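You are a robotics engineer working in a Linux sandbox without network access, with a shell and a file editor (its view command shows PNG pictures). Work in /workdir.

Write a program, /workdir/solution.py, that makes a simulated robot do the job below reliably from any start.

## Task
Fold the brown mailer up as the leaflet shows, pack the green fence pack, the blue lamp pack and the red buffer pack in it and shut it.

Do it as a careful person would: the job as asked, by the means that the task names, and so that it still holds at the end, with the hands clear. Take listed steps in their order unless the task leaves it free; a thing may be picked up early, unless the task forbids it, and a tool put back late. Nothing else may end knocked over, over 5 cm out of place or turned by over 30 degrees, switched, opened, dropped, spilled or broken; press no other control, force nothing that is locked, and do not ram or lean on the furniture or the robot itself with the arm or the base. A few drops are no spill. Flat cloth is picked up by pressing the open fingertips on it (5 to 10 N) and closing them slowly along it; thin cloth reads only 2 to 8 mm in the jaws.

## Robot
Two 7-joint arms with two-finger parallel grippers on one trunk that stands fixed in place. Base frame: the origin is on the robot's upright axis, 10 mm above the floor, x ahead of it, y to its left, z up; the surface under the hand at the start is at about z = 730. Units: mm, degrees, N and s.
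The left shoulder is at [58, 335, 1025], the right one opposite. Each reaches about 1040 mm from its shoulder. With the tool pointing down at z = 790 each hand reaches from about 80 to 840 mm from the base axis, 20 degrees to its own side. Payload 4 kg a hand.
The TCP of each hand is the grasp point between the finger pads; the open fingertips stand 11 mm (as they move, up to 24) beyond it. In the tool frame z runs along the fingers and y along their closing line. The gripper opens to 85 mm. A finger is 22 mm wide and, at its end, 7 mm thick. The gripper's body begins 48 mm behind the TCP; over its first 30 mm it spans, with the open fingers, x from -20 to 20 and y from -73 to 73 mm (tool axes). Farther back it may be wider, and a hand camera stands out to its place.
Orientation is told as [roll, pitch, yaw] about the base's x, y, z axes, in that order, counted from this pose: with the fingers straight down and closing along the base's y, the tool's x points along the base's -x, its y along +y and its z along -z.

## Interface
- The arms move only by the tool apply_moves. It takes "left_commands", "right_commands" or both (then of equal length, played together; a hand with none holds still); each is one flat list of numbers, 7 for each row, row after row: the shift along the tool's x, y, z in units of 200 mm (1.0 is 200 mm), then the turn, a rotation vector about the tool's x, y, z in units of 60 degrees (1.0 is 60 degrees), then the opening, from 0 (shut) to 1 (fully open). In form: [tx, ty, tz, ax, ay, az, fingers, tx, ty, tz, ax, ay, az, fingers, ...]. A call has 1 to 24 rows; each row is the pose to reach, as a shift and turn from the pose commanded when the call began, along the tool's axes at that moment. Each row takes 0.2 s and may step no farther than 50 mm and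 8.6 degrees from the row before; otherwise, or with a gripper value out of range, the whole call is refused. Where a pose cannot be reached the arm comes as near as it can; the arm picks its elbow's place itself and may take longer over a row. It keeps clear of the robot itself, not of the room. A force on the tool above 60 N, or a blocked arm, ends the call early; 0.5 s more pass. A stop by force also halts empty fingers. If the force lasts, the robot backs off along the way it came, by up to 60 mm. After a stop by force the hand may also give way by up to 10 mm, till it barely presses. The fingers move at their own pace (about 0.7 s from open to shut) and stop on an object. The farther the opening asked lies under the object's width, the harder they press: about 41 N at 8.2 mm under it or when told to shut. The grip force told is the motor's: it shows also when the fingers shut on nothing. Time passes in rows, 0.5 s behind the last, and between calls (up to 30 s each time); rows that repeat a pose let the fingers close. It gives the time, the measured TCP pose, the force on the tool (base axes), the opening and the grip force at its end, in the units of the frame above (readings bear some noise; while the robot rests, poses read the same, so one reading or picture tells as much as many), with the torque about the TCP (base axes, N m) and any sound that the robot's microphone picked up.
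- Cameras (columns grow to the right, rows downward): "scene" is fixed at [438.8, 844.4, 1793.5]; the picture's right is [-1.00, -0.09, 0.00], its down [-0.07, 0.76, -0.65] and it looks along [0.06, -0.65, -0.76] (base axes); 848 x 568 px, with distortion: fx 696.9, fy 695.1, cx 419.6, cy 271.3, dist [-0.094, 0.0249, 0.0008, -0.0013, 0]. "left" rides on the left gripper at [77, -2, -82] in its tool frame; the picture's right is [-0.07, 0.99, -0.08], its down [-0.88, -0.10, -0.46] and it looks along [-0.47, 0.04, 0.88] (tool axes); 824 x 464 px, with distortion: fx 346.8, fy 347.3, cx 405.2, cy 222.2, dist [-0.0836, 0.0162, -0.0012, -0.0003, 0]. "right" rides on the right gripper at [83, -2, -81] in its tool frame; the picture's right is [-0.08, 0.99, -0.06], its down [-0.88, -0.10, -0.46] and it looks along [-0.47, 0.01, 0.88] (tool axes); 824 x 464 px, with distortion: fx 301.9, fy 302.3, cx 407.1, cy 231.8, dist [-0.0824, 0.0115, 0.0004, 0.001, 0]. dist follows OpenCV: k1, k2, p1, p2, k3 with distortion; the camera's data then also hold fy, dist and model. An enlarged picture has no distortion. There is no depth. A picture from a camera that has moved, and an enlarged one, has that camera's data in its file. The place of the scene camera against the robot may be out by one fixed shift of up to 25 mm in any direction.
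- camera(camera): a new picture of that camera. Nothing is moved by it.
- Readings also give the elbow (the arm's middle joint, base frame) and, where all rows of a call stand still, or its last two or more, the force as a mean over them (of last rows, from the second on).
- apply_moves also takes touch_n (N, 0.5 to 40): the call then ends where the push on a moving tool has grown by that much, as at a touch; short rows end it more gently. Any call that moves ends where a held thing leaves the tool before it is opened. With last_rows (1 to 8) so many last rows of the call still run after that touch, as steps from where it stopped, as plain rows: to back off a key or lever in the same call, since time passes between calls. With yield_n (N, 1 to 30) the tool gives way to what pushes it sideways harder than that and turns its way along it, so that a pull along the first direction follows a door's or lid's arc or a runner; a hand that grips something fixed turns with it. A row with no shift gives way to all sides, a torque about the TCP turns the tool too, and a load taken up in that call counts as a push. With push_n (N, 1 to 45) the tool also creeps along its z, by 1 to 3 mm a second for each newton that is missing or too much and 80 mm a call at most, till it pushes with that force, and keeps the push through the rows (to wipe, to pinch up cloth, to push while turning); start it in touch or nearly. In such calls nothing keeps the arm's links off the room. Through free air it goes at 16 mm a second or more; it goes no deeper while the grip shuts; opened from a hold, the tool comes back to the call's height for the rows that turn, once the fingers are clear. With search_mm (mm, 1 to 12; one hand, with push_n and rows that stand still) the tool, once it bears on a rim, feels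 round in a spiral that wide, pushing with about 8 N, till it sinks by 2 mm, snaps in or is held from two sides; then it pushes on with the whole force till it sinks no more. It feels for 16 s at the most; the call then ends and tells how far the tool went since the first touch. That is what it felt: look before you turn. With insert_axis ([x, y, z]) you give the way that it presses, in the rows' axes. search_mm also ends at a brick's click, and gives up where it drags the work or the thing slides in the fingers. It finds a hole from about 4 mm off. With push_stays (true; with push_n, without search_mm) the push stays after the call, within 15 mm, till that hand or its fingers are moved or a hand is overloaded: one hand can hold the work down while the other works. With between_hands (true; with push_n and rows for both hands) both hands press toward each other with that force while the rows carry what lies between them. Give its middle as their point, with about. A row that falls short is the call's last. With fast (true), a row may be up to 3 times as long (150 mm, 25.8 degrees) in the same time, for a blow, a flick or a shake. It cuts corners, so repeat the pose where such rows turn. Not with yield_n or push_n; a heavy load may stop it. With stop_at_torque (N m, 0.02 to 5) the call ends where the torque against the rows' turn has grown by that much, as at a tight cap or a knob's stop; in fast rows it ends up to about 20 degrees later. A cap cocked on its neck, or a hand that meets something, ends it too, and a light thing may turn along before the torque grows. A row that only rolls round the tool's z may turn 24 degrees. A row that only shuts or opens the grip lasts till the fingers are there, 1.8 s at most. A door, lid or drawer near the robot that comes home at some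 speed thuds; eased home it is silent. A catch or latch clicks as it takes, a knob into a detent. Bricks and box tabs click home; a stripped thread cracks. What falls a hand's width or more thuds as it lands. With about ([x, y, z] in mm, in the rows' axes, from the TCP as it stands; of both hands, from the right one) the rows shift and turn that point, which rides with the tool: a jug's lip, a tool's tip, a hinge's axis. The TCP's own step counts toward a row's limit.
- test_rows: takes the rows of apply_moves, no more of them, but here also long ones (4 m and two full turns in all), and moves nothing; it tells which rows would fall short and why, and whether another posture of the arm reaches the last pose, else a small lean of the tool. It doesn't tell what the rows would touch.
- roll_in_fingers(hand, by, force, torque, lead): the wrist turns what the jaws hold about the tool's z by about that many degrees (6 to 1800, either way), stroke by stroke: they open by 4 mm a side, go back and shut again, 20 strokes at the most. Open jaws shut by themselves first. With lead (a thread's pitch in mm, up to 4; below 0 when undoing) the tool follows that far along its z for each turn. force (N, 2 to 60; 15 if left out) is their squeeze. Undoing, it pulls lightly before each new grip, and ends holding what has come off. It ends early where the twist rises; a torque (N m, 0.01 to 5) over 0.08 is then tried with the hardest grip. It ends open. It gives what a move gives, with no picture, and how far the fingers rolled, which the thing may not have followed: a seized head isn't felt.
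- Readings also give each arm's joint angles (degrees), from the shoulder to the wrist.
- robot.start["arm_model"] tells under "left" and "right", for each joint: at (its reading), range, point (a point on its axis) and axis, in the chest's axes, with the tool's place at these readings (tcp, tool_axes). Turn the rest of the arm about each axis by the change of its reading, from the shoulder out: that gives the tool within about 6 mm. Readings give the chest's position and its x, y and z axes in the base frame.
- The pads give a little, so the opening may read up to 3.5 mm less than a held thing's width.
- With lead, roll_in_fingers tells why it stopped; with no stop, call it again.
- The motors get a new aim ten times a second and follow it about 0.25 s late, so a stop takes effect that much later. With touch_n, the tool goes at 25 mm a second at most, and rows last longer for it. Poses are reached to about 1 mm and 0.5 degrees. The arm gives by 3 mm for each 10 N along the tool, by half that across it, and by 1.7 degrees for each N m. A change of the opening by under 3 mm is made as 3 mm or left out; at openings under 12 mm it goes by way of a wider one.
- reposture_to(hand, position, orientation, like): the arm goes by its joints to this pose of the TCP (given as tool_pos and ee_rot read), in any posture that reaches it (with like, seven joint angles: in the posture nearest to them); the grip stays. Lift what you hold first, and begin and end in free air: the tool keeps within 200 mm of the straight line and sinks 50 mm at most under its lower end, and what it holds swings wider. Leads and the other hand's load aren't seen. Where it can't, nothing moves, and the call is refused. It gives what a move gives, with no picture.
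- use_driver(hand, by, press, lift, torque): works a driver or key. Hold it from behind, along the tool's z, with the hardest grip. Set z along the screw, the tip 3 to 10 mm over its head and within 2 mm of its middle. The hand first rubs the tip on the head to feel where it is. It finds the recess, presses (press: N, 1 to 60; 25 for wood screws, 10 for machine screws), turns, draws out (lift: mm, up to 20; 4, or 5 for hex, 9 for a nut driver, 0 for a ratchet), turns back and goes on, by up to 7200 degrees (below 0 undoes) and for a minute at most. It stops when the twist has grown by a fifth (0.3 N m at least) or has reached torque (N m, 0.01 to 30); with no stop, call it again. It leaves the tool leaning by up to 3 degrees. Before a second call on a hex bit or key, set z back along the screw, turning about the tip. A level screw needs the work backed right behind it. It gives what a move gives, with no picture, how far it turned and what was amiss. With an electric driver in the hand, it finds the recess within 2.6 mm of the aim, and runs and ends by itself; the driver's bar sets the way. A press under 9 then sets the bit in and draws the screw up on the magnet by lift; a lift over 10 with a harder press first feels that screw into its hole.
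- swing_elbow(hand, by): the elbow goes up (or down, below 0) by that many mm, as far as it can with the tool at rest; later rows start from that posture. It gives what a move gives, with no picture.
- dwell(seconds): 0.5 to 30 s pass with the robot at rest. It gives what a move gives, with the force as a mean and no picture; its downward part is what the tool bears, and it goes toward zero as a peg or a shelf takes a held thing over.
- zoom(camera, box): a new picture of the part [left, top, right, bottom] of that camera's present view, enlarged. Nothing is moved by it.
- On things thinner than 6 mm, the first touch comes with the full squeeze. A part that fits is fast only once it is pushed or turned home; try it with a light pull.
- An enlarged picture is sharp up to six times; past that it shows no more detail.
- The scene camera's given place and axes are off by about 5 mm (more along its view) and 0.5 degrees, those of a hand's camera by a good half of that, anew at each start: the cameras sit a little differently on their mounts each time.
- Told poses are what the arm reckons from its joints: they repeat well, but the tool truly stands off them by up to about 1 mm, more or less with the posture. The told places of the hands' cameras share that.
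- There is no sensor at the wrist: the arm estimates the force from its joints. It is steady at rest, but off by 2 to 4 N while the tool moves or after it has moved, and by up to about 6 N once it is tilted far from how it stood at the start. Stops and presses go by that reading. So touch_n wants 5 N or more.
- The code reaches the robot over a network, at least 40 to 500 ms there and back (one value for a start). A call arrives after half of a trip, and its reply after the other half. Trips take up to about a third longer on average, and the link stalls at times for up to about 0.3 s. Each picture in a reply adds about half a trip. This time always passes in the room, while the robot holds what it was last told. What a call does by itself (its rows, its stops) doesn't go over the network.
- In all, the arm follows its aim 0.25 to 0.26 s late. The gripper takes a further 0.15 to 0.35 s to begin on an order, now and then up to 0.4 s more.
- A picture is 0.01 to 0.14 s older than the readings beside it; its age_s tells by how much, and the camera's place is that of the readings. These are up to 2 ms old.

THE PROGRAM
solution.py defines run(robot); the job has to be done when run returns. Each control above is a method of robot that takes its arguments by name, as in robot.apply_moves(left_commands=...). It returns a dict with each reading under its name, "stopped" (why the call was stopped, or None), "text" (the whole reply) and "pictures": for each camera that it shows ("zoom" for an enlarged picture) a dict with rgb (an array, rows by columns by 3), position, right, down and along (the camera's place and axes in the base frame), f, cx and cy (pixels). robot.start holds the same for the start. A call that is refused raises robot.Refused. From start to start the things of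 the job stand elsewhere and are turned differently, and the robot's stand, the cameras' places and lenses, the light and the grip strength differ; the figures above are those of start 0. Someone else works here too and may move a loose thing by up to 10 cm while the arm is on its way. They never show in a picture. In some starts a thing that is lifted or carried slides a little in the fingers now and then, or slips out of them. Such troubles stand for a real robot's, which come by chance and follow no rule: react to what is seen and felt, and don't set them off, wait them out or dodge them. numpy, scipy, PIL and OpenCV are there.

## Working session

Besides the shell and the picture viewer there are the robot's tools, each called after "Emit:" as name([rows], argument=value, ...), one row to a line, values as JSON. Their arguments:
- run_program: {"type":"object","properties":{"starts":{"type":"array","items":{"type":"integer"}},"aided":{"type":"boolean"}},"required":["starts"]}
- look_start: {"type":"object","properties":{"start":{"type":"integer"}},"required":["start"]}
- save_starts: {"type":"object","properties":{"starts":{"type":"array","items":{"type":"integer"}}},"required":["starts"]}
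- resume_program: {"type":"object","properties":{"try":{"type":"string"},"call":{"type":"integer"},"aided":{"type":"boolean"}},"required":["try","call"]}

Start 0 reads:
t: 0.0
left_tool_pos: [486.3, 243.0, 986.6]
left_ee_rot: [0.0, -0.1, 0.1]
left_ft_force: [-0.1, -0.1, -0.1]
left_ft_torque: [0.0, -0.02, 0.0]
left_width: 85.3
left_grip_force: 0.1
left_joint angles: [-20.6, 27.7, -48.2, 91.6, 21.6, 70.3, 148.2]
left_elbow: [237.0, 405.0, 1399.1]
right_tool_pos: [511.9, -181.5, 1040.2]
right_ee_rot: [0.0, 0.0, 0.0]
right_ft_force: [0.0, 0.0, -0.1]
right_ft_torque: [0.0, 0.0, -0.01]
right_width: 85.3
right_grip_force: 0.1
right_joint angles: [-6.8, 28.8, -41.4, 76.8, 18.8, 81.3, 146.2]
right_elbow: [257.0, -359.9, 1395.1]
chest position: [0.0, 0.2, 1024.8]
chest axes: [[1.0, 0.0004, 0.0], [-0.0004, 1.0, 0.0], [0.0, 0.0, 1.0]]
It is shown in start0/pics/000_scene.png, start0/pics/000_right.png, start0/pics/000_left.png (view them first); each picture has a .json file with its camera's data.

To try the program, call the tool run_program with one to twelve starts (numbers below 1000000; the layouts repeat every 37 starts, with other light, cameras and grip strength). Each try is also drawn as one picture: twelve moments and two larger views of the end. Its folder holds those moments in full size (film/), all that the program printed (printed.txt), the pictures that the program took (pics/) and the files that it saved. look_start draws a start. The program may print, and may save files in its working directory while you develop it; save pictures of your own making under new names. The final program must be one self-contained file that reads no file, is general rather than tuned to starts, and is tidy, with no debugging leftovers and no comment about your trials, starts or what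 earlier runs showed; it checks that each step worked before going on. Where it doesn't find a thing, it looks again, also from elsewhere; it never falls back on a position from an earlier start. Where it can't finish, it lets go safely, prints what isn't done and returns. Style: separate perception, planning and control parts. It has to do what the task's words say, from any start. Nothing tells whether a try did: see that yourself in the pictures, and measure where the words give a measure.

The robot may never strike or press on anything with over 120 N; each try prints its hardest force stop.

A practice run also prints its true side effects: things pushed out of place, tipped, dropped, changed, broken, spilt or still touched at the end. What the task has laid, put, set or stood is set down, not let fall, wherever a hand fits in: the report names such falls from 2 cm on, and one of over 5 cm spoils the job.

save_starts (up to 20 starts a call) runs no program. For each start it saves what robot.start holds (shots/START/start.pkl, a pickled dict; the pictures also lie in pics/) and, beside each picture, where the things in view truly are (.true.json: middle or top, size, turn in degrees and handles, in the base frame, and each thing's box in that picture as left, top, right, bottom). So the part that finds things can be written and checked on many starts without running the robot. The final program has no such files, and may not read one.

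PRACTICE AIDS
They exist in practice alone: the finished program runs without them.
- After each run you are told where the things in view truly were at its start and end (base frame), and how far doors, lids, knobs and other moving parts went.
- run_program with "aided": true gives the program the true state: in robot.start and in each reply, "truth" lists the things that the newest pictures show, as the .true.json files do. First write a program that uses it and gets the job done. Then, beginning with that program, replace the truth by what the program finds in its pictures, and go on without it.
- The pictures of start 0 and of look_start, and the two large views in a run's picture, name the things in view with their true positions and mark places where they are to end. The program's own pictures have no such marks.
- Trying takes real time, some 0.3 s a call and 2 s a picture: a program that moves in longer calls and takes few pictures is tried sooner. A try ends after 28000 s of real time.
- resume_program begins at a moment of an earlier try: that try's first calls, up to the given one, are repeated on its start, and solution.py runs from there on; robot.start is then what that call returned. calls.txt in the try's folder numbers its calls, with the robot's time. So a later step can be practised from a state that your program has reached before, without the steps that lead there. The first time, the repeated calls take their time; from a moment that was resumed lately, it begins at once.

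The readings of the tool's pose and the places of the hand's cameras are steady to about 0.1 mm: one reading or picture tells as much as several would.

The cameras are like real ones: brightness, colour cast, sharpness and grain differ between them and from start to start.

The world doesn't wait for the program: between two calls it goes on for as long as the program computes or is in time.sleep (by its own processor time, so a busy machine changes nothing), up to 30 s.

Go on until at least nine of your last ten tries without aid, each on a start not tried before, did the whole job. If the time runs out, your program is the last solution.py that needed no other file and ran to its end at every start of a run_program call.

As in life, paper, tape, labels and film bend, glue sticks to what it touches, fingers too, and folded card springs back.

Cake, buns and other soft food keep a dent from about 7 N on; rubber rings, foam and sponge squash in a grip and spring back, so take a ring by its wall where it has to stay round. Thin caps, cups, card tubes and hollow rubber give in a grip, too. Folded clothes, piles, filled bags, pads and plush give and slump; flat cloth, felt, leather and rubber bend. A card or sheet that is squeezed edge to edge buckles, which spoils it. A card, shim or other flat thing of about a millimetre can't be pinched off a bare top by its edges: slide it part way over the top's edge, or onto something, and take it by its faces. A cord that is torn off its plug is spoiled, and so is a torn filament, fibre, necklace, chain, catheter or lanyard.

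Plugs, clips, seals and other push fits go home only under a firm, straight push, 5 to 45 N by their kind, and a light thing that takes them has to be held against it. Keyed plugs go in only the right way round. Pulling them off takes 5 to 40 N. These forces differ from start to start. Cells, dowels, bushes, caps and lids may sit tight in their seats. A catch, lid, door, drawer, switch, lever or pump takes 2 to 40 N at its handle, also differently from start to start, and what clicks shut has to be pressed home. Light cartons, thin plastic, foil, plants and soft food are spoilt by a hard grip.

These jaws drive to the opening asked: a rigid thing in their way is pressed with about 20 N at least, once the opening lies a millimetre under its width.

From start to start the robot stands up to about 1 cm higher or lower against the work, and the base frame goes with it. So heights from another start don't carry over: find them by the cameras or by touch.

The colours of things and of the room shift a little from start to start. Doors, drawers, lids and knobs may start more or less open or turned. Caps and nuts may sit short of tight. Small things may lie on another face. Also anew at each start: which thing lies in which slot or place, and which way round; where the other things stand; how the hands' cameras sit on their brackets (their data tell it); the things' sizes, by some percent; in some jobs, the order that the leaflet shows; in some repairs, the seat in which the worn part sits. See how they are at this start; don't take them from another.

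```bash
cd /workdir && ls -laR . | head -50 && cat start0/pics/*.json && nproc && free -g && python3 -c "import cv2, scipy, numpy; print(cv2.__version__, scipy.__version__, numpy.__version__)"
```

```text
.:
total 16
drwxr-xr-x  4 agent agent 4096 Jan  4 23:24 .
drwxr-xr-x 22 root  root  4096 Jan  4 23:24 ..
drwxr-xr-x  2 agent agent 4096 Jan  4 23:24 pics
drwxr-xr-x  3 agent agent 4096 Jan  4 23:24 start0

./pics:
total 8
drwxr-xr-x 2 agent agent 4096 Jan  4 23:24 .
drwxr-xr-x 4 agent agent 4096 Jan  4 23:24 ..

./start0:
total 12
drwxr-xr-x 3 agent agent 4096 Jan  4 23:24 .
drwxr-xr-x 4 agent agent 4096 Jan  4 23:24 ..
drwxr-xr-x 2 agent agent 4096 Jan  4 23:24 pics

./start0/pics:
total 1748
drwxr-xr-x 2 agent agent   4096 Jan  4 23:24 .
drwxr-xr-x 3 agent agent   4096 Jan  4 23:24 ..
-rw-r--r-- 1 agent agent    274 Jan  1  1970 000_left.json
-rw-r--r-- 1 agent agent 592366 Jan  1  1970 000_left.png
-rw-r--r-- 1 agent agent    273 Jan  1  1970 000_right.json
-rw-r--r-- 1 agent agent 554443 Jan  1  1970 000_right.png
-rw-r--r-- 1 agent agent    274 Jan  1  1970 000_scene.json
-rw-r--r-- 1 agent agent 615782 Jan  1  1970 000_scene.png
{"position": [409.2, 241.5, 1069.1], "right": [0.062, 0.9947, 0.0824], "down": [0.8814, -0.0933, 0.463], "along": [0.4682, 0.0439, -0.8825], "f": 346.8, "cx": 405.2, "cy": 222.2, "fy": 347.3, "dist": [-0.0836, 0.0162, -0.0012, -0.0003, 0], "model": "radial", "age_s": 0.034}{"position": [428.8, -183.1, 1120.7], "right": [0.082, 0.9951, 0.0564], "down": [0.8799, -0.0989, 0.4649], "along": [0.4682, 0.0115, -0.8835], "f": 301.9, "cx": 407.1, "cy": 231.8, "fy": 302.3, "dist": [-0.0824, 0.0115, 0.0004, 0.001, 0], "model": "radial", "age_s": 0.024}{"position": [438.8, 844.4, 1793.5], "right": [-0.9963, -0.0858, 0.0], "down": [-0.0651, 0.7551, -0.6523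], "along": [0.056, -0.6499, -0.7579], "f": 696.9, "cx": 419.6, "cy": 271.3, "fy": 695.1, "dist": [-0.094, 0.0249, 0.0008, -0.0013, 0], "model": "radial", "age_s": 0.041}2
               total        used        free      shared  buff/cache   available
Mem:               3           0           3           0           0           3
Swap:              0           0           0
4.12.0 1.16.1 2.3.5
```

View /workdir/start0/pics/000_scene.png

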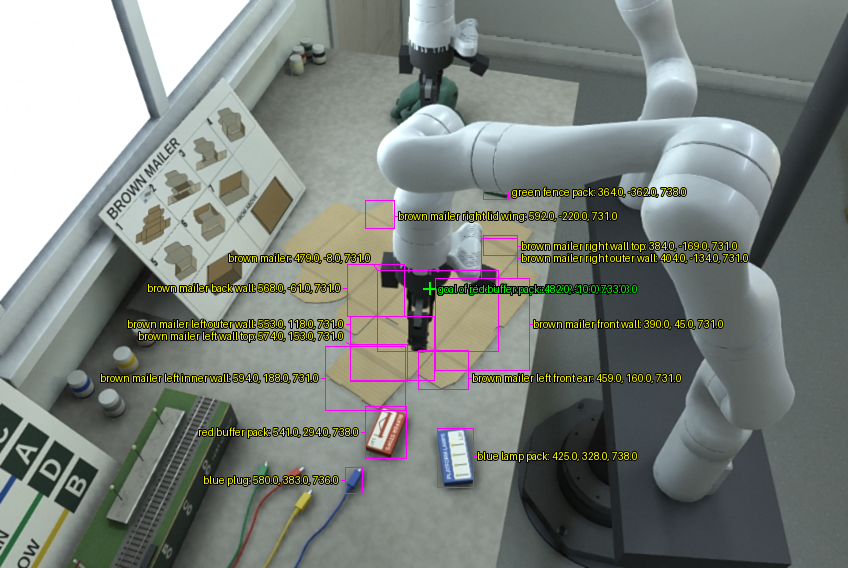

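View /workdir/start0/pics/000_right.png

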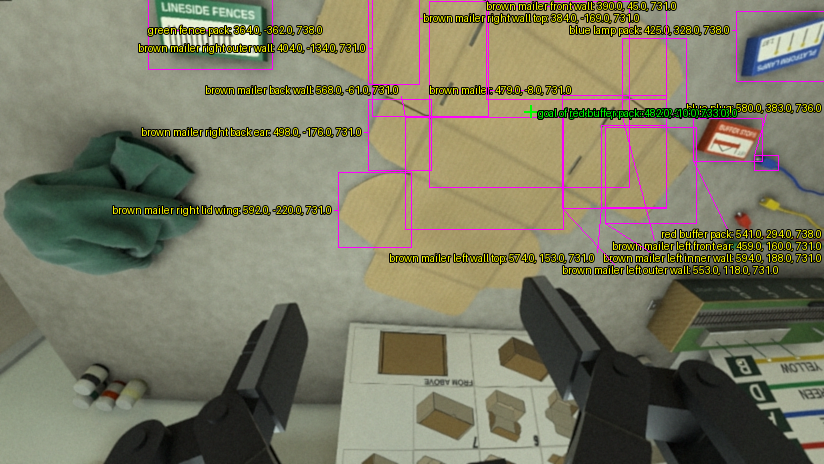

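View /workdir/start0/pics/000_left.png

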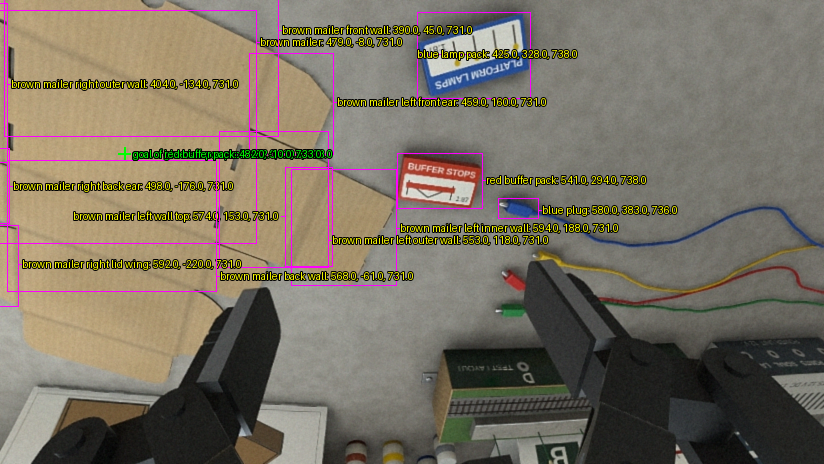

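Emit:
save_starts(starts=[0,1,2,3,4,5,6,7,8,9,10,11,12,13,14,15,16,17,18,19])

```text
shots/0: start.pkl, pics/000_scene.true.json, pics/000_right.true.json, pics/000_left.true.json
shots/1: start.pkl, pics/000_scene.true.json, pics/000_right.true.json, pics/000_left.true.json
shots/2: start.pkl, pics/000_scene.true.json, pics/000_right.true.json, pics/000_left.true.json
shots/3: start.pkl, pics/000_scene.true.json, pics/000_right.true.json, pics/000_left.true.json
shots/4: start.pkl, pics/000_scene.true.json, pics/000_right.true.json, pics/000_left.true.json
shots/5: start.pkl, pics/000_scene.true.json, pics/000_right.true.json, pics/000_left.true.json
shots/6: start.pkl, pics/000_scene.true.json, pics/000_right.true.json, pics/000_left.true.json
shots/7: start.pkl, pics/000_scene.true.json, pics/000_right.true.json, pics/000_left.true.json
shots/8: start.pkl, pics/000_scene.true.json, pics/000_right.true.json, pics/000_left.true.json
shots/9: start.pkl, pics/000_scene.true.json, pics/000_right.true.json, pics/000_left.true.json
shots/10: start.pkl, pics/000_scene.true.json, pics/000_right.true.json, pics/000_left.true.json
shots/11: start.pkl, pics/000_scene.true.json, pics/000_right.true.json, pics/000_left.true.json
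shots/12: start.pkl, pics/000_scene.true.json, pics/000_right.true.json, pics/000_left.true.json
shots/13: start.pkl, pics/000_scene.true.json, pics/000_right.true.json, pics/000_left.true.json
shots/14: start.pkl, pics/000_scene.true.json, pics/000_right.true.json, pics/000_left.true.json
shots/15: start.pkl, pics/000_scene.true.json, pics/000_right.true.json, pics/000_left.true.json
shots/16: start.pkl, pics/000_scene.true.json, pics/000_right.true.json, pics/000_left.true.json
shots/17: start.pkl, pics/000_scene.true.json, pics/000_right.true.json, pics/000_left.true.json
shots/18: start.pkl, pics/000_scene.true.json, pics/000_right.true.json, pics/000_left.true.json
shots/19: start.pkl, pics/000_scene.true.json, pics/000_right.true.json, pics/000_left.true.json
```

```bash
cd /workdir && cat > solution.py <<'E'
import numpy as np, pickle
from PIL import Image
def run(robot):
    print(robot.start.keys())
    print(robot.start['text'])
    print(robot.start['arm_model'])
    print([a for a in dir(robot) if not a.startswith('_')])
    for i,b in enumerate([[90,70,320,330],[120,170,230,280],[170,90,280,200],[190,160,310,310]]):
        r=robot.zoom(camera='scene',box=b)
        print(r['text'])
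    print(r.get('truth'))
E
```

```text
(no output)
```

Emit:
run_program(starts=[0], aided=true)

```text
start 0: the program ran to its end; ended at 1 s after 4 calls; force stops 0; side effects: none; picture: runs/002_start0/film.png
truly, at the start (base frame, mm): brown mailer middle [479.0, -8.0, 731.0], turned -121.0 degrees; green fence pack middle [364.0, -362.0, 738.0], turned 77.0 degrees; brown mailer inside top [482.0, -10.0, 733.0], turned -121.0 degrees; blue lamp pack middle [425.0, 328.0, 738.0], turned -78.0 degrees; red buffer pack middle [541.0, 294.0, 738.0], turned 77.0 degrees; brown mailer left front ear middle [459.0, 160.0, 731.0], turned to -0.0 degrees (shut 90.0, open 0.0); brown mailer left inner wall middle [594.0, 188.0, 731.0], turned to 0.0 degrees (shut 90.0, open 0.0); brown mailer left wall top middle [574.0, 153.0, 731.0], turned to 0.0 degrees (shut 90.0, open 0.0); brown mailer left outer wall middle [553.0, 118.0, 731.0], turned to 0.0 degrees (shut 90.0, open 0.0); blue plug middle [580.0, 383.0, 736.0], turned 47.0 degrees; brown mailer right back ear middle [498.0, -176.0, 731.0], turned to 0.0 degrees (shut 90.0, open 0.0); brown mailer right lid wing middle [592.0, -220.0, 731.0], turned to 0.0 degrees (shut 90.0, open 0.0); brown mailer right outer wall middle [404.0, -134.0, 731.0], turned to 0.0 degrees (shut 90.0, open 0.0); brown mailer right wall top middle [384.0, -169.0, 731.0], turned to 0.0 degrees (shut 90.0, open 0.0); brown mailer back wall middle [568.0, -61.0, 731.0], turned to -0.0 degrees (shut 90.0, open 0.0); brown mailer front wall middle [390.0, 45.0, 731.0], turned to 0.0 degrees (shut 90.0, open 0.0)
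truly, at the end (base frame, mm): brown mailer middle [479.0, -8.0, 731.0], turned -121.0 degrees; green fence pack middle [364.0, -362.0, 738.0], turned 77.0 degrees; brown mailer inside top [482.0, -10.0, 733.0], turned -121.0 degrees; blue lamp pack middle [425.0, 328.0, 738.0], turned -78.0 degrees; red buffer pack middle [541.0, 294.0, 738.0], turned 77.0 degrees; brown mailer left front ear middle [459.0, 160.0, 731.0], turned to -0.0 degrees (shut 90.0, open 0.0); brown mailer left inner wall middle [594.0, 188.0, 731.0], turned to 0.0 degrees (shut 90.0, open 0.0); brown mailer left wall top middle [574.0, 153.0, 731.0], turned to 0.0 degrees (shut 90.0, open 0.0); brown mailer left outer wall middle [553.0, 118.0, 731.0], turned to 0.0 degrees (shut 90.0, open 0.0); blue plug middle [580.0, 383.0, 736.0], turned 47.0 degrees; brown mailer right back ear middle [498.0, -176.0, 731.0], turned to 0.0 degrees (shut 90.0, open 0.0); brown mailer right lid wing middle [592.0, -220.0, 731.0], turned to 0.0 degrees (shut 90.0, open 0.0); brown mailer right outer wall middle [404.0, -134.0, 731.0], turned to 0.0 degrees (shut 90.0, open 0.0); brown mailer right wall top middle [384.0, -169.0, 731.0], turned to 0.0 degrees (shut 90.0, open 0.0); brown mailer back wall middle [568.0, -61.0, 731.0], turned to -0.0 degrees (shut 90.0, open 0.0); brown mailer front wall middle [390.0, 45.0, 731.0], turned to 0.0 degrees (shut 90.0, open 0.0)
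truly, parts that move: brown mailer left front ear turns from 90 (shut) to 0 (open) degrees: -0 at the start, -0 to -0 on the way, -0 at the end; brown mailer left inner wall turns from 90 (shut) to 0 (open) degrees: 0 at the start, 0 to 0 on the way, 0 at the end; brown mailer left wall top turns from 90 (shut) to 0 (open) degrees: 0 at the start, 0 to 0 on the way, 0 at the end; brown mailer left outer wall turns from 90 (shut) to 0 (open) degrees: 0 at the start, 0 to 0 on the way, 0 at the end; brown mailer right back ear turns from 90 (shut) to 0 (open) degrees: 0 at the start, 0 to 0 on the way, 0 at the end; brown mailer right lid wing turns from 90 (shut) to 0 (open) degrees: 0 at the start, 0 to 0 on the way, 0 at the end; brown mailer right outer wall turns from 90 (shut) to 0 (open) degrees: 0 at the start, 0 to 0 on the way, 0 at the end; brown mailer right wall top turns from 90 (shut) to 0 (open) degrees: 0 at the start, 0 to 0 on the way, 0 at the end
, 105.0], 'yaw': -121.0}, {'name': 'blue lamp pack', 'centre': [425.0, 328.0, 738.0], 'size': [91.0, 46.0, 15.0], 'yaw': -78.0, 'tilt': 0, 'foot_top_z': [730.0, 745.0]}, {'name': 'red buffer pack', 'centre': [541.0, 294.0, 738.0], 'size': [79.0, 44.0, 15.0], 'yaw': 77.0, 'tilt': 0, 'foot_top_z': [730.0, 745.0]}, {'name': 'brown mailer left front ear', 'centre': [459.0, 160.0, 731.0], 'handles': [[474.0, 178.0, 731.0]], 'moves': 'turns', 'axis': [0.86, -0.51, 0.0], 'pivot': [442.0, 135.0, 731.0], 'now': -0.0, 'shut_open': [90.0, 0.0]}, {'name': 'brown mailer left inner wall', 'centre': [594.0, 188.0, 731.0], 'handles': [[609.0, 213.0, 731.0]], 'moves': 'turns', 'axis': [0.86, -0.51, 0.0], 'pivot': [575.0, 156.0, 731.0], 'now': 0.0, 'shut_open': [90.0, 0.0]}, {'name': 'brown mailer left wall top', 'centre': [574.0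, 153.0, 731.0], 'moves': 'turns', 'axis': [0.86, -0.51, 0.0], 'pivot': [572.0, 150.0, 731.0], 'now': 0.0, 'shut_open': [90.0, 0.0]}, {'name': 'brown mailer left outer wall', 'centre': [553.0, 118.0, 731.0], 'moves': 'turns', 'axis': [0.86, -0.51, 0.0], 'pivot': [534.0, 85.0, 731.0], 'now': 0.0, 'shut_open': [90.0, 0.0]}, {'name': 'blue plug', 'centre': [580.0, 383.0, 736.0], 'size': [13.0, 13.0, 48.0], 'yaw': 47.0, 'tilt': 90, 'foot_top_z': [730.0, 743.0]}, {'name': 'brown mailer right back ear', 'centre': [498.0, -176.0, 731.0], 'handles': [[483.0, -193.0, 731.0]], 'moves': 'turns', 'axis': [-0.86, 0.51, 0.0], 'pivot': [515.0, -151.0, 731.0], 'now': 0.0, 'shut_open': [90.0, 0.0]}, {'name': 'brown mailer right lid wing', 'centre': [592.0, -220.0, 731.0], 'handles': [[588.0, -253.0, 731.0]], 'moves': 'turns', 'axis': [-0.86, 0.51, 0.0], 'pivot': [605.0, -195.0, 731.0], 'now': 0.0, 'shut_open': [90.0, 0.0]}, {'name': 'brown mailer right outer wall', 'centre': [404.0, -134.0, 731.0], 'moves': 'turns', 'axis': [-0.86, 0.51, 0.0], 'pivot': [424.0, -101.0, 731.0], 'now': 0.0, 'shut_open': [90.0, 0.0]}, {'name': 'brown mailer right wall top', 'centre': [384.0, -169.0, 731.0], 'moves': 'turns', 'axis': [-0.86, 0.51, 0.0], 'pivot': [385.0, -166.0, 731.0], 'now': 0.0, 'shut_open': [90.0, 0.0]}, {'name': 'brown mailer back wall', 'centre': [568.0, -61.0, 731.0], 'moves': 'turns', 'axis': [-0.51, -0.86, 0.0], 'pivot': [535.0, -41.0, 731.0], 'now': -0.0, 'shut_open': [90.0, 0.0]}, {'name': 'brown mailer front wall', 'centre': [390.0, 45.0, 731.0], 'moves': 'turns', 'axis': [0.51, 0.86, 0.0], 'pivot': [422.0, 26.0, 731.0], 'now': 0.0, 'shut_open': [90.0, 0.0]}]
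```

```bash
cd /workdir && ls -R runs | head -40; cat runs/002_start0/printed.txt | cut -c1-6000; cat runs/002_start0/calls.txt; cat shots/0/pics/000_scene.true.json
```

```text
runs:
002_start0

runs/002_start0:
calls.txt
film
film.png
pics
printed.txt
solution.py

runs/002_start0/film:
00_0s.png
01_0s.png
02_0s.png
03_0s.png
04_0s.png
05_0s.png
06_1s.png
07_1s.png
08_1s.png
09_1s.png
10_1s.png
11_1s.png

runs/002_start0/pics:
000_left.json
000_left.png
000_right.json
000_right.png
000_scene.json
000_scene.png
001_zoom.json
001_zoom.png
002_zoom.json
002_zoom.png
003_zoom.json
003_zoom.png
004_zoom.json
004_zoom.png
dict_keys(['stopped', 'text', 't', 'left_tool_pos', 'left_ee_rot', 'left_ft_force', 'left_ft_torque', 'left_width', 'left_grip_force', 'left_joint angles', 'left_elbow', 'right_tool_pos', 'right_ee_rot', 'right_ft_force', 'right_ft_torque', 'right_width', 'right_grip_force', 'right_joint angles', 'right_elbow', 'chest position', 'chest axes', 'truth', 'pictures', 'arm_model'])
t: 0.0
left_tool_pos: [486.3, 243.0, 986.6]
left_ee_rot: [0.0, -0.1, 0.1]
left_ft_force: [-0.1, -0.1, -0.1]
left_ft_torque: [0.0, -0.02, 0.0]
left_width: 85.3
left_grip_force: 0.1
left_joint angles: [-20.6, 27.7, -48.2, 91.6, 21.6, 70.3, 148.2]
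left_elbow: [237.0, 405.0, 1399.1]
right_tool_pos: [511.9, -181.5, 1040.2]
right_ee_rot: [0.0, 0.0, 0.0]
right_ft_force: [0.0, 0.0, -0.1]
right_ft_torque: [0.0, 0.0, -0.01]
right_width: 85.3
right_grip_force: 0.1
right_joint angles: [-6.8, 28.8, -41.4, 76.8, 18.8, 81.3, 146.2]
right_elbow: [257.0, -359.9, 1395.1]
chest position: [0.0, 0.2, 1024.8]
chest axes: [[1.0, 0.0004, 0.0], [-0.0004, 1.0, 0.0], [0.0, 0.0, 1.0]]
{'left': {'at': [-20.59, 27.73, -48.23, 91.65, 21.61, 70.34, 148.23], 'range': [[-175.0, 175.0], [-126.0, 126.0], [-175.0, 175.0], [2.0, 145.0], [-175.0, 175.0], [-117.0, 117.0], [-175.0, 175.0]], 'point': [[60.0, 330.0, -128.4], [58.1, 335.0, 0.0], [147.5, 375.4, 186.2], [236.7, 404.4, 374.7], [401.3, 295.7, 307.0], [486.1, 243.1, 271.5], [486.2, 242.8, 104.0]], 'axis': [[0.0, 0.0, -1.0], [-0.3517, 0.9361, 0.0], [0.4355, 0.1637, 0.8852], [0.3837, 0.8558, -0.347], [0.8014, -0.4953, -0.3353], [0.5257, 0.8507, -0.0001], [0.0011, -0.0007, -1.0]], 'slides': [False, False, False, False, False, False, False], 'tcp': [486.3, 242.7, -38.0], 'tool_axes': [[-1.0, -0.001, -0.0011], [-0.001, 1.0, -0.0007], [0.0011, -0.0007, -1.0]]}, 'right': {'at': [-6.76, 28.84, -41.39, 76.77, 18.82, 81.25, 146.15], 'range': [[-175.0, 175.0], [-126.0, 126.0], [-175.0, 175.0], [2.0, 145.0], [-175.0, 175.0], [-117.0, 117.0], [-175.0, 175.0]], 'point': [[60.0, -330.0, -128.4], [59.4, -335.3, 0.0], [159.4, -353.6, 184.3], [257.1, -360.4, 370.6], [425.1, -240.4, 341.0], [511.9, -181.9, 324.9], [511.8, -181.7, 157.4]], 'axis': [[0.0, 0.0, 1.0], [0.1178, 0.993, 0.0], [-0.4791, 0.0568, -0.8759], [-0.4867, 0.8132, 0.319], [-0.8207, -0.5508, 0.1519], [-0.5572, 0.8304, 0.0001], [-0.0001, -0.0002, 1.0]], 'slides': [False, False, False, False, False, False, False], 'tcp': [511.8, -181.7, 15.4], 'tool_axes':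 [[-1.0, -0.0003, -0.0001], [-0.0003, 1.0, 0.0002], [0.0001, 0.0002, -1.0]]}}
['Refused', 'start']
2.14 times; it has an f, cx and cy of its own
5.09 times; it has an f, cx and cy of its own
5.04 times; it has an f, cx and cy of its own
3.76 times; it has an f, cx and cy of its own
[{'name': 'brown mailer', 'centre': [479.0, -8.0, 731.0], 'size': [216.0, 132.0, 3.0], 'yaw': -121.0, 'tilt': 0, 'foot_top_z': [730.0, 733.0]}, {'name': 'green fence pack', 'centre': [364.0, -362.0, 738.0], 'size': [111.0, 53.0, 16.0], 'yaw': 77.0, 'tilt': 0, 'foot_top_z': [730.0, 746.0]}, {'name': 'brown mailer inside', 'top': [482.0, -10.0, 733.0], 'size': [172.0, 105.0], 'yaw': -121.0}, {'name': 'blue lamp pack', 'centre': [425.0, 328.0, 738.0], 'size': [91.0, 46.0, 15.0], 'yaw': -78.0, 'tilt': 0, 'foot_top_z': [730.0, 745.0]}, {'name': 'red buffer pack', 'centre': [541.0, 294.0, 738.0], 'size': [79.0, 44.0, 15.0], 'yaw': 77.0, 'tilt': 0, 'foot_top_z': [730.0, 745.0]}, {'name': 'brown mailer left front ear', 'centre': [459.0, 160.0, 731.0], 'handles': [[474.0, 178.0, 731.0]], 'moves': 'turns', 'axis': [0.86, -0.51, 0.0], 'pivot': [442.0, 135.0, 731.0], 'now': -0.0, 'shut_open': [90.0, 0.0]}, {'name': 'brown mailer left inner wall', 'centre': [594.0, 188.0, 731.0], 'handles': [[609.0, 213.0, 731.0]], 'moves': 'turns', 'axis': [0.86, -0.51, 0.0], 'pivot': [575.0, 156.0, 731.0], 'now': 0.0, 'shut_open': [90.0, 0.0]}, {'name': 'brown mailer left wall top', 'centre': [574.0, 153.0, 731.0], 'moves': 'turns', 'axis': [0.86, -0.51, 0.0], 'pivot': [572.0, 150.0, 731.0], 'now': 0.0, 'shut_open': [90.0, 0.0]}, {'name': 'brown mailer left outer wall', 'centre': [553.0, 118.0, 731.0], 'moves': 'turns', 'axis': [0.86, -0.51, 0.0], 'pivot': [534.0, 85.0, 731.0], 'now': 0.0, 'shut_open': [90.0, 0.0]}, {'name':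 'blue plug', 'centre': [580.0, 383.0, 736.0], 'size': [13.0, 13.0, 48.0], 'yaw': 47.0, 'tilt': 90, 'foot_top_z': [730.0, 743.0]}, {'name': 'brown mailer right back ear', 'centre': [498.0, -176.0, 731.0], 'handles': [[483.0, -193.0, 731.0]], 'moves': 'turns', 'axis': [-0.86, 0.51, 0.0], 'pivot': [515.0, -151.0, 731.0], 'now': 0.0, 'shut_open': [90.0, 0.0]}, {'name': 'brown mailer right lid wing', 'centre': [592.0, -220.0, 731.0], 'handles': [[588.0, -253.0, 731.0]], 'moves': 'turns', 'axis': [-0.86, 0.51, 0.0], 'pivot': [605.0, -195.0, 731.0], 'now': 0.0, 'shut_open': [90.0, 0.0]}, {'name': 'brown mailer right outer wall', 'centre': [404.0, -134.0, 731.0], 'moves': 'turns', 'axis': [-0.86, 0.51, 0.0], 'pivot': [424.0, -101.0, 731.0], 'now': 0.0, 'shut_open': [90.0, 0.0]}, {'name': 'brown mailer right wall top', 'centre': [384.0, -169.0, 731.0], 'moves': 'turns', 'axis': [-0.86, 0.51, 0.0], 'pivot': [385.0, -166.0, 731.0], 'now': 0.0, 'shut_open': [90.0, 0.0]}, {'name': 'brown mailer back wall', 'centre': [568.0, -61.0, 731.0], 'moves': 'turns', 'axis': [-0.51, -0.86, 0.0], 'pivot': [535.0, -41.0, 731.0], 'now': -0.0, 'shut_open': [90.0, 0.0]}, {'name': 'brown mailer front wall', 'centre': [390.0, 45.0, 731.0], 'moves': 'turns', 'axis': [0.51, 0.86, 0.0], 'pivot': [422.0, 26.0, 731.0], 'now': 0.0, 'shut_open': [90.0, 0.0]}]
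1 0.1 s zoom
2 0.2 s zoom
3 0.4 s zoom
4 0.6 s zoom
{"time_s": 0.0, "things": [{"name": "brown mailer", "centre": [479.0, -8.0, 731.0], "size": [216.0, 132.0, 3.0], "yaw": -121.0, "tilt": 0, "foot_top_z": [730.0, 733.0], "box": [377, 270, 498, 351]}, {"name": "green fence pack", "centre": [364.0, -362.0, 738.0], "size": [111.0, 53.0, 16.0], "yaw": 77.0, "tilt": 0, "foot_top_z": [730.0, 746.0], "box": [483, 191, 508, 199]}, {"name": "brown mailer inside", "top": [482.0, -10.0, 733.0], "size": [172.0, 105.0], "yaw": -121.0}, {"name": "blue lamp pack", "centre": [425.0, 328.0, 738.0], "size": [91.0, 46.0, 15.0], "yaw": -78.0, "tilt": 0, "foot_top_z": [730.0, 745.0], "box": [437, 428, 473, 487]}, {"name": "red buffer pack", "centre": [541.0, 294.0, 738.0], "size": [79.0, 44.0, 15.0], "yaw": 77.0, "tilt": 0, "foot_top_z": [730.0, 745.0], "box": [365, 406, 406, 458]}, {"name": "brown mailer left front ear", "centre": [459.0, 160.0, 731.0], "handles": [[474.0, 178.0, 731.0]], "moves": "turns", "axis": [0.86, -0.51, 0.0], "pivot": [442.0, 135.0, 731.0], "now": -0.0, "shut_open": [90.0, 0.0], "box": [418, 350, 468, 389]}, {"name": "brown mailer left inner wall", "centre": [594.0, 188.0, 731.0], "handles": [[609.0, 213.0, 731.0]], "moves": "turns", "axis": [0.86, -0.51, 0.0], "pivot": [575.0, 156.0, 731.0], "now": 0.0, "shut_open": [90.0, 0.0], "box": [325, 346, 405, 410]}, {"name": "brown mailer left wall top", "centre": [574.0, 153.0, 731.0], "moves": "turns", "axis": [0.86, -0.51, 0.0], "pivot": [572.0, 150.0, 731.0], "now": 0.0, "shut_open": [90.0, 0.0], "box": [350, 344, 407, 381]}, {"name": "brown mailer left outer wall", "centre": [553.0, 118.0, 731.0], "moves": "turns", "axis": [0.86, -0.51, 0.0], "pivot": [534.0, 85.0, 731.0], "now": 0.0, "shut_open": [90.0, 0.0], "box":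 [350, 316, 434, 380]}, {"name": "blue plug", "centre": [580.0, 383.0, 736.0], "size": [13.0, 13.0, 48.0], "yaw": 47.0, "tilt": 90, "foot_top_z": [730.0, 743.0], "box": [345, 467, 362, 493]}, {"name": "brown mailer right back ear", "centre": [498.0, -176.0, 731.0], "handles": [[483.0, -193.0, 731.0]], "moves": "turns", "axis": [-0.86, 0.51, 0.0], "pivot": [515.0, -151.0, 731.0], "now": 0.0, "shut_open": [90.0, 0.0]}, {"name": "brown mailer right lid wing", "centre": [592.0, -220.0, 731.0], "handles": [[588.0, -253.0, 731.0]], "moves": "turns", "axis": [-0.86, 0.51, 0.0], "pivot": [605.0, -195.0, 731.0], "now": 0.0, "shut_open": [90.0, 0.0], "box": [365, 200, 394, 228]}, {"name": "brown mailer right outer wall", "centre": [404.0, -134.0, 731.0], "moves": "turns", "axis": [-0.86, 0.51, 0.0], "pivot": [424.0, -101.0, 731.0], "now": 0.0, "shut_open": [90.0, 0.0], "box": [481, 238, 517, 278]}, {"name": "brown mailer right wall top", "centre": [384.0, -169.0, 731.0], "moves": "turns", "axis": [-0.86, 0.51, 0.0], "pivot": [385.0, -166.0, 731.0], "now": 0.0, "shut_open": [90.0, 0.0], "box": [483, 235, 517, 255]}, {"name": "brown mailer back wall", "centre": [568.0, -61.0, 731.0], "moves": "turns", "axis": [-0.51, -0.86, 0.0], "pivot": [535.0, -41.0, 731.0], "now": -0.0, "shut_open": [90.0, 0.0], "box": [347, 264, 404, 316]}, {"name": "brown mailer front wall", "centre": [390.0, 45.0, 731.0], "moves": "turns", "axis": [0.51, 0.86, 0.0], "pivot": [422.0, 26.0, 731.0], "now": 0.0, "shut_open": [90.0, 0.0], "box": [435, 278, 529, 370]}]}
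```

View /workdir/runs/002_start0/pics/001_zoom.png

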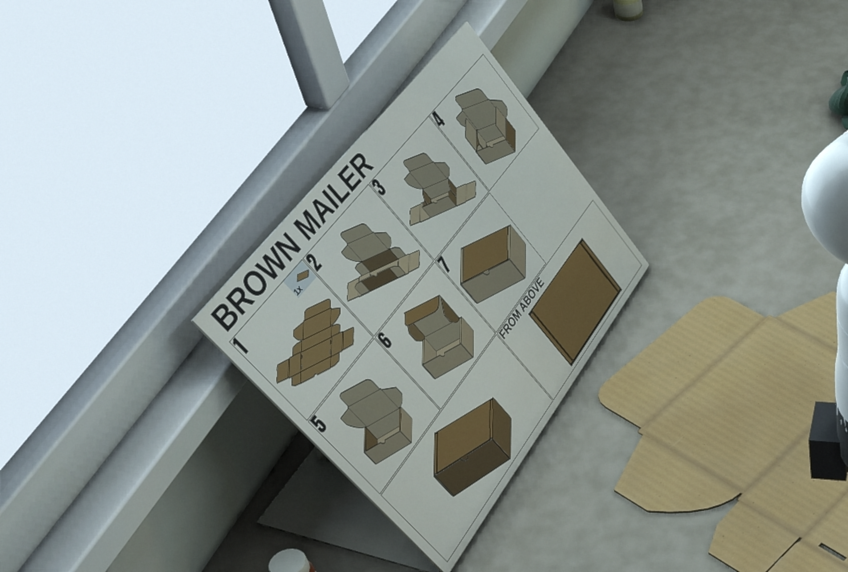

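View /workdir/runs/002_start0/film.png

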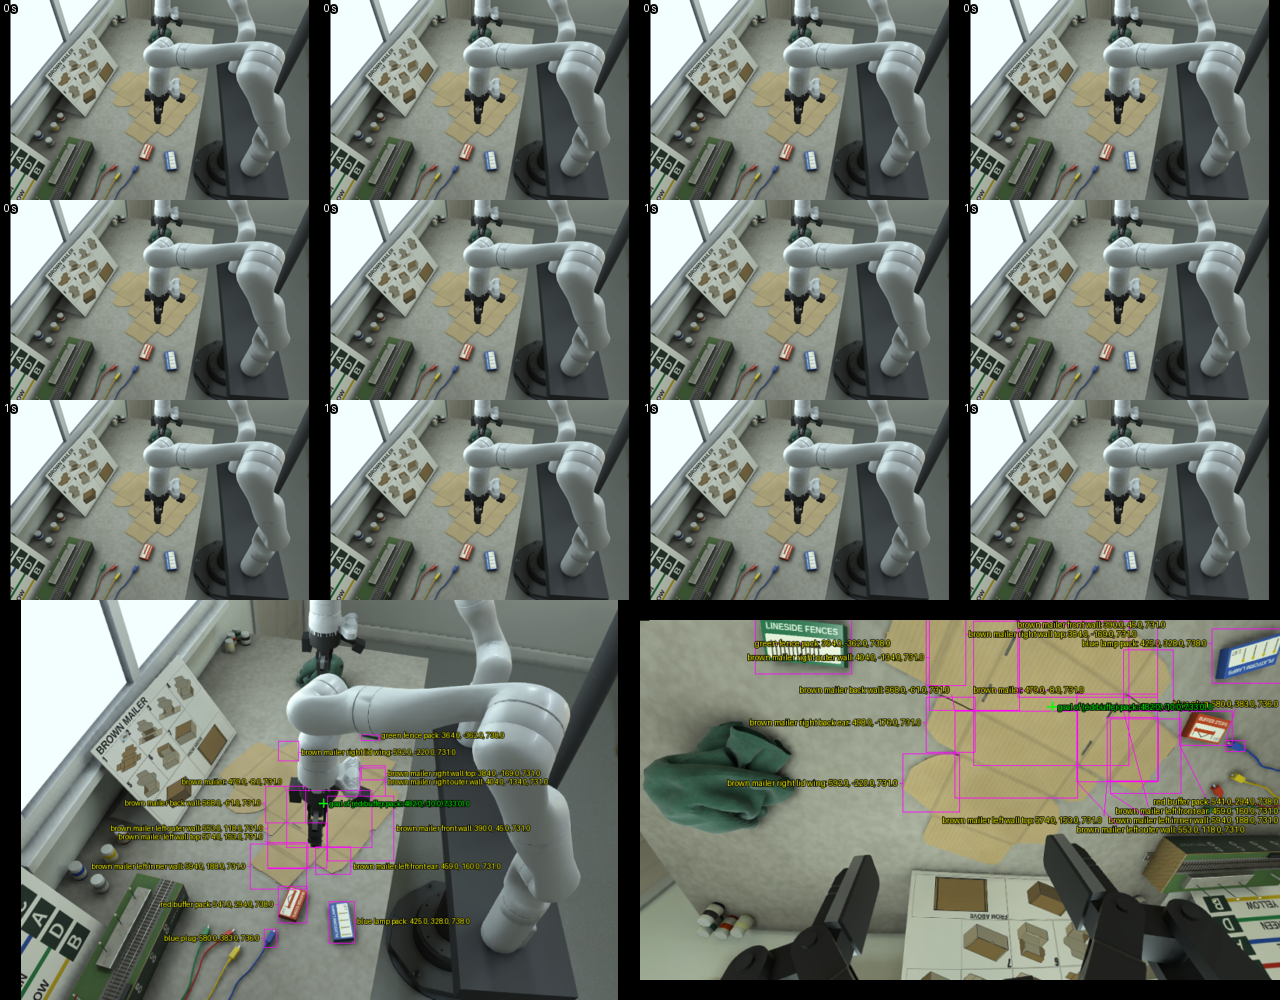

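```bash
cd /workdir && mkdir -p tmp && python3 -c "
from PIL import Image
W=Image.new('RGB',(424*4,284*5))
for i in range(20):
    W.paste(Image.open(f'shots/{i}/pics/000_scene.png').resize((424,284)),((i%4)*424,(i//4)*284))
W.save('tmp/all.png')
"
python3 -c "
import json
for i in range(20):
    T={}
    for c in ['scene','left','right']:
        for t in json.load(open(f'/workdir/shots/{i}/pics/000_{c}.true.json'))['things']: T[t['name']]=t
    print(i,*[(T[n]['centre'],T[n]['size'],T[n]['yaw']) if n in T else None for n in ['brown mailer','green fence pack','blue lamp pack','red buffer pack']], [n for n in T if 'mailer' not in n and 'pack' not in n], [n for n in T if 'pack' in n and n not in ['green fence pack','blue lamp pack','red buffer pack']])
" | sed 's/\.0//g'
```

```text
0 ([479, -8, 731], [216, 132, 3], -121) ([364, -362, 738], [111, 53, 16], 77) ([425, 328, 738], [91, 46, 15], -78) ([541, 294, 738], [79, 44, 15], 77) ['blue plug'] []
1 ([547, 126, 746], [200, 131, 3], -149) ([471, 398, 752], [112, 53, 16], -43) ([534, -269, 752], [101, 51, 15], 99) ([347, 400, 752], [79, 44, 15], 105) ['red plug', 'blue plug', 'yellow plug'] []
2 ([591, -9, 739], [225, 133, 3], -62) ([460, 345, 747], [112, 53, 18], -69) ([565, -351, 746], [89, 45, 16], 95) ([542, 359, 745], [80, 45, 15], 111) ['blue plug'] []
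3 ([484, 88, 746], [215, 121, 3], -114) ([464, 444, 753], [119, 56, 17], -73) ([439, -224, 752], [89, 45, 15], -99) ([326, 451, 753], [83, 47, 17], -67) ['blue plug', 'red plug', 'yellow plug'] []
4 ([386, -65, 746], [209, 136, 3], -79) ([320, 275, 753], [112, 53, 16], -82) ([390, 289, 752], [93, 47, 15], -79) ([333, -420, 752], [86, 49, 15], -64) ['red plug'] []
5 ([404, -86, 732], [214, 132, 3], -95) ([350, -455, 740], [115, 54, 18], -73) ([286, 231, 739], [98, 50, 16], -61) ([393, 263, 739], [83, 47, 16], -80) ['blue plug', 'red plug'] []
6 ([467, 24, 748], [228, 136, 3], -61) ([367, 396, 754], [106, 50, 16], -68) ([469, -359, 754], [99, 50, 16], -52) ([451, 396, 754], [78, 44, 15], -74) ['blue plug', 'yellow plug', 'red plug', 'green plug'] []
7 ([537, 90, 745], [214, 127, 3], -95) ([451, -294, 751], [113, 54, 16], -107) ([543, 454, 751], [99, 50, 16], -61) ([421, 430, 751], [77, 43, 17], -81) ['blue plug'] []
8 ([447, 47, 735], [216, 124, 3], -96) ([403, 382, 742], [115, 54, 18], -77) ([432, -298, 742], [88, 45, 17], -91) ([292, 401, 742], [83, 46, 17], -83) [] []
9 ([433, -39, 738], [215, 135, 3], -85) ([469, 331, 745], [113, 53, 16], 71) ([371, 307, 744], [98, 49, 15], 68) ([390, -352, 745], [80, 45, 17], -97) ['blue plug', 'red plug', 'yellow plug'] []
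10 ([469, -114, 743], [215, 124, 3], -95) ([470, 225, 751], [110, 52, 18], -106) ([583, 239, 750], [101, 51, 16], -86) ([343, -458, 750], [86, 48, 16], -130) [] []
11 ([568, 118, 740], [216, 121, 3], -67) ([554, -185, 748], [102, 48, 18], 104) ([413, 470, 747], [91, 46, 16], -83) ([550, 428, 747], [85, 48, 17], 128) ['blue plug'] []
12 ([528, -101, 742], [225, 132, 3], -81) ([407, -437, 750], [118, 56, 18], 92) ([450, 268, 748], [88, 45, 15], 82) ([560, 218, 749], [78, 44, 17], -90) ['blue plug'] []
13 ([536, -72, 735], [196, 124, 3], -105) ([547, 315, 742], [108, 51, 18], -104) ([646, 261, 742], [93, 47, 17], -70) ([414, -382, 741], [78, 44, 15], -137) [] []
14 ([518, -63, 732], [200, 123, 3], -53) ([470, 298, 738], [118, 56, 16], 96) ([502, -393, 739], [93, 47, 17], 109) ([384, 255, 738], [78, 44, 15], -103) ['blue plug', 'red plug'] []
15 ([508, -9, 744], [225, 124, 3], -111) ([467, -374, 751], [110, 52, 17], 99) ([510, 301, 750], [88, 44, 15], -112) ([408, 262, 751], [77, 43, 16], 72) [] []
16 ([549, 49, 732], [213, 130, 3], -76) ([419, 350, 739], [110, 52, 17], -96) ([500, 401, 739], [100, 50, 16], -84) ([514, -265, 739], [79, 44, 17], -104) ['blue plug', 'yellow plug', 'red plug'] []
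17 ([382, -165, 734], [205, 122, 3], -80) ([392, 198, 741], [116, 55, 17], -137) ([318, -463, 741], [98, 49, 16], 86) ([503, 160, 740], [83, 47, 15], 79) ['blue plug'] []
18 ([437, -91, 749], [212, 134, 3], -95) ([337, 229, 756], [110, 52, 17], -86) ([434, -432, 756], [91, 46, 17], -85) ([431, 244, 756], [82, 46, 16], -56) [] []
19 ([515, -13, 743], [211, 134, 3], -103) ([534, -325, 749], [116, 55, 16], 155) ([382, 306, 750], [96, 49, 17], 89) ([464, 337, 749], [79, 44, 16], -88) ['blue plug', 'yellow plug'] []
```

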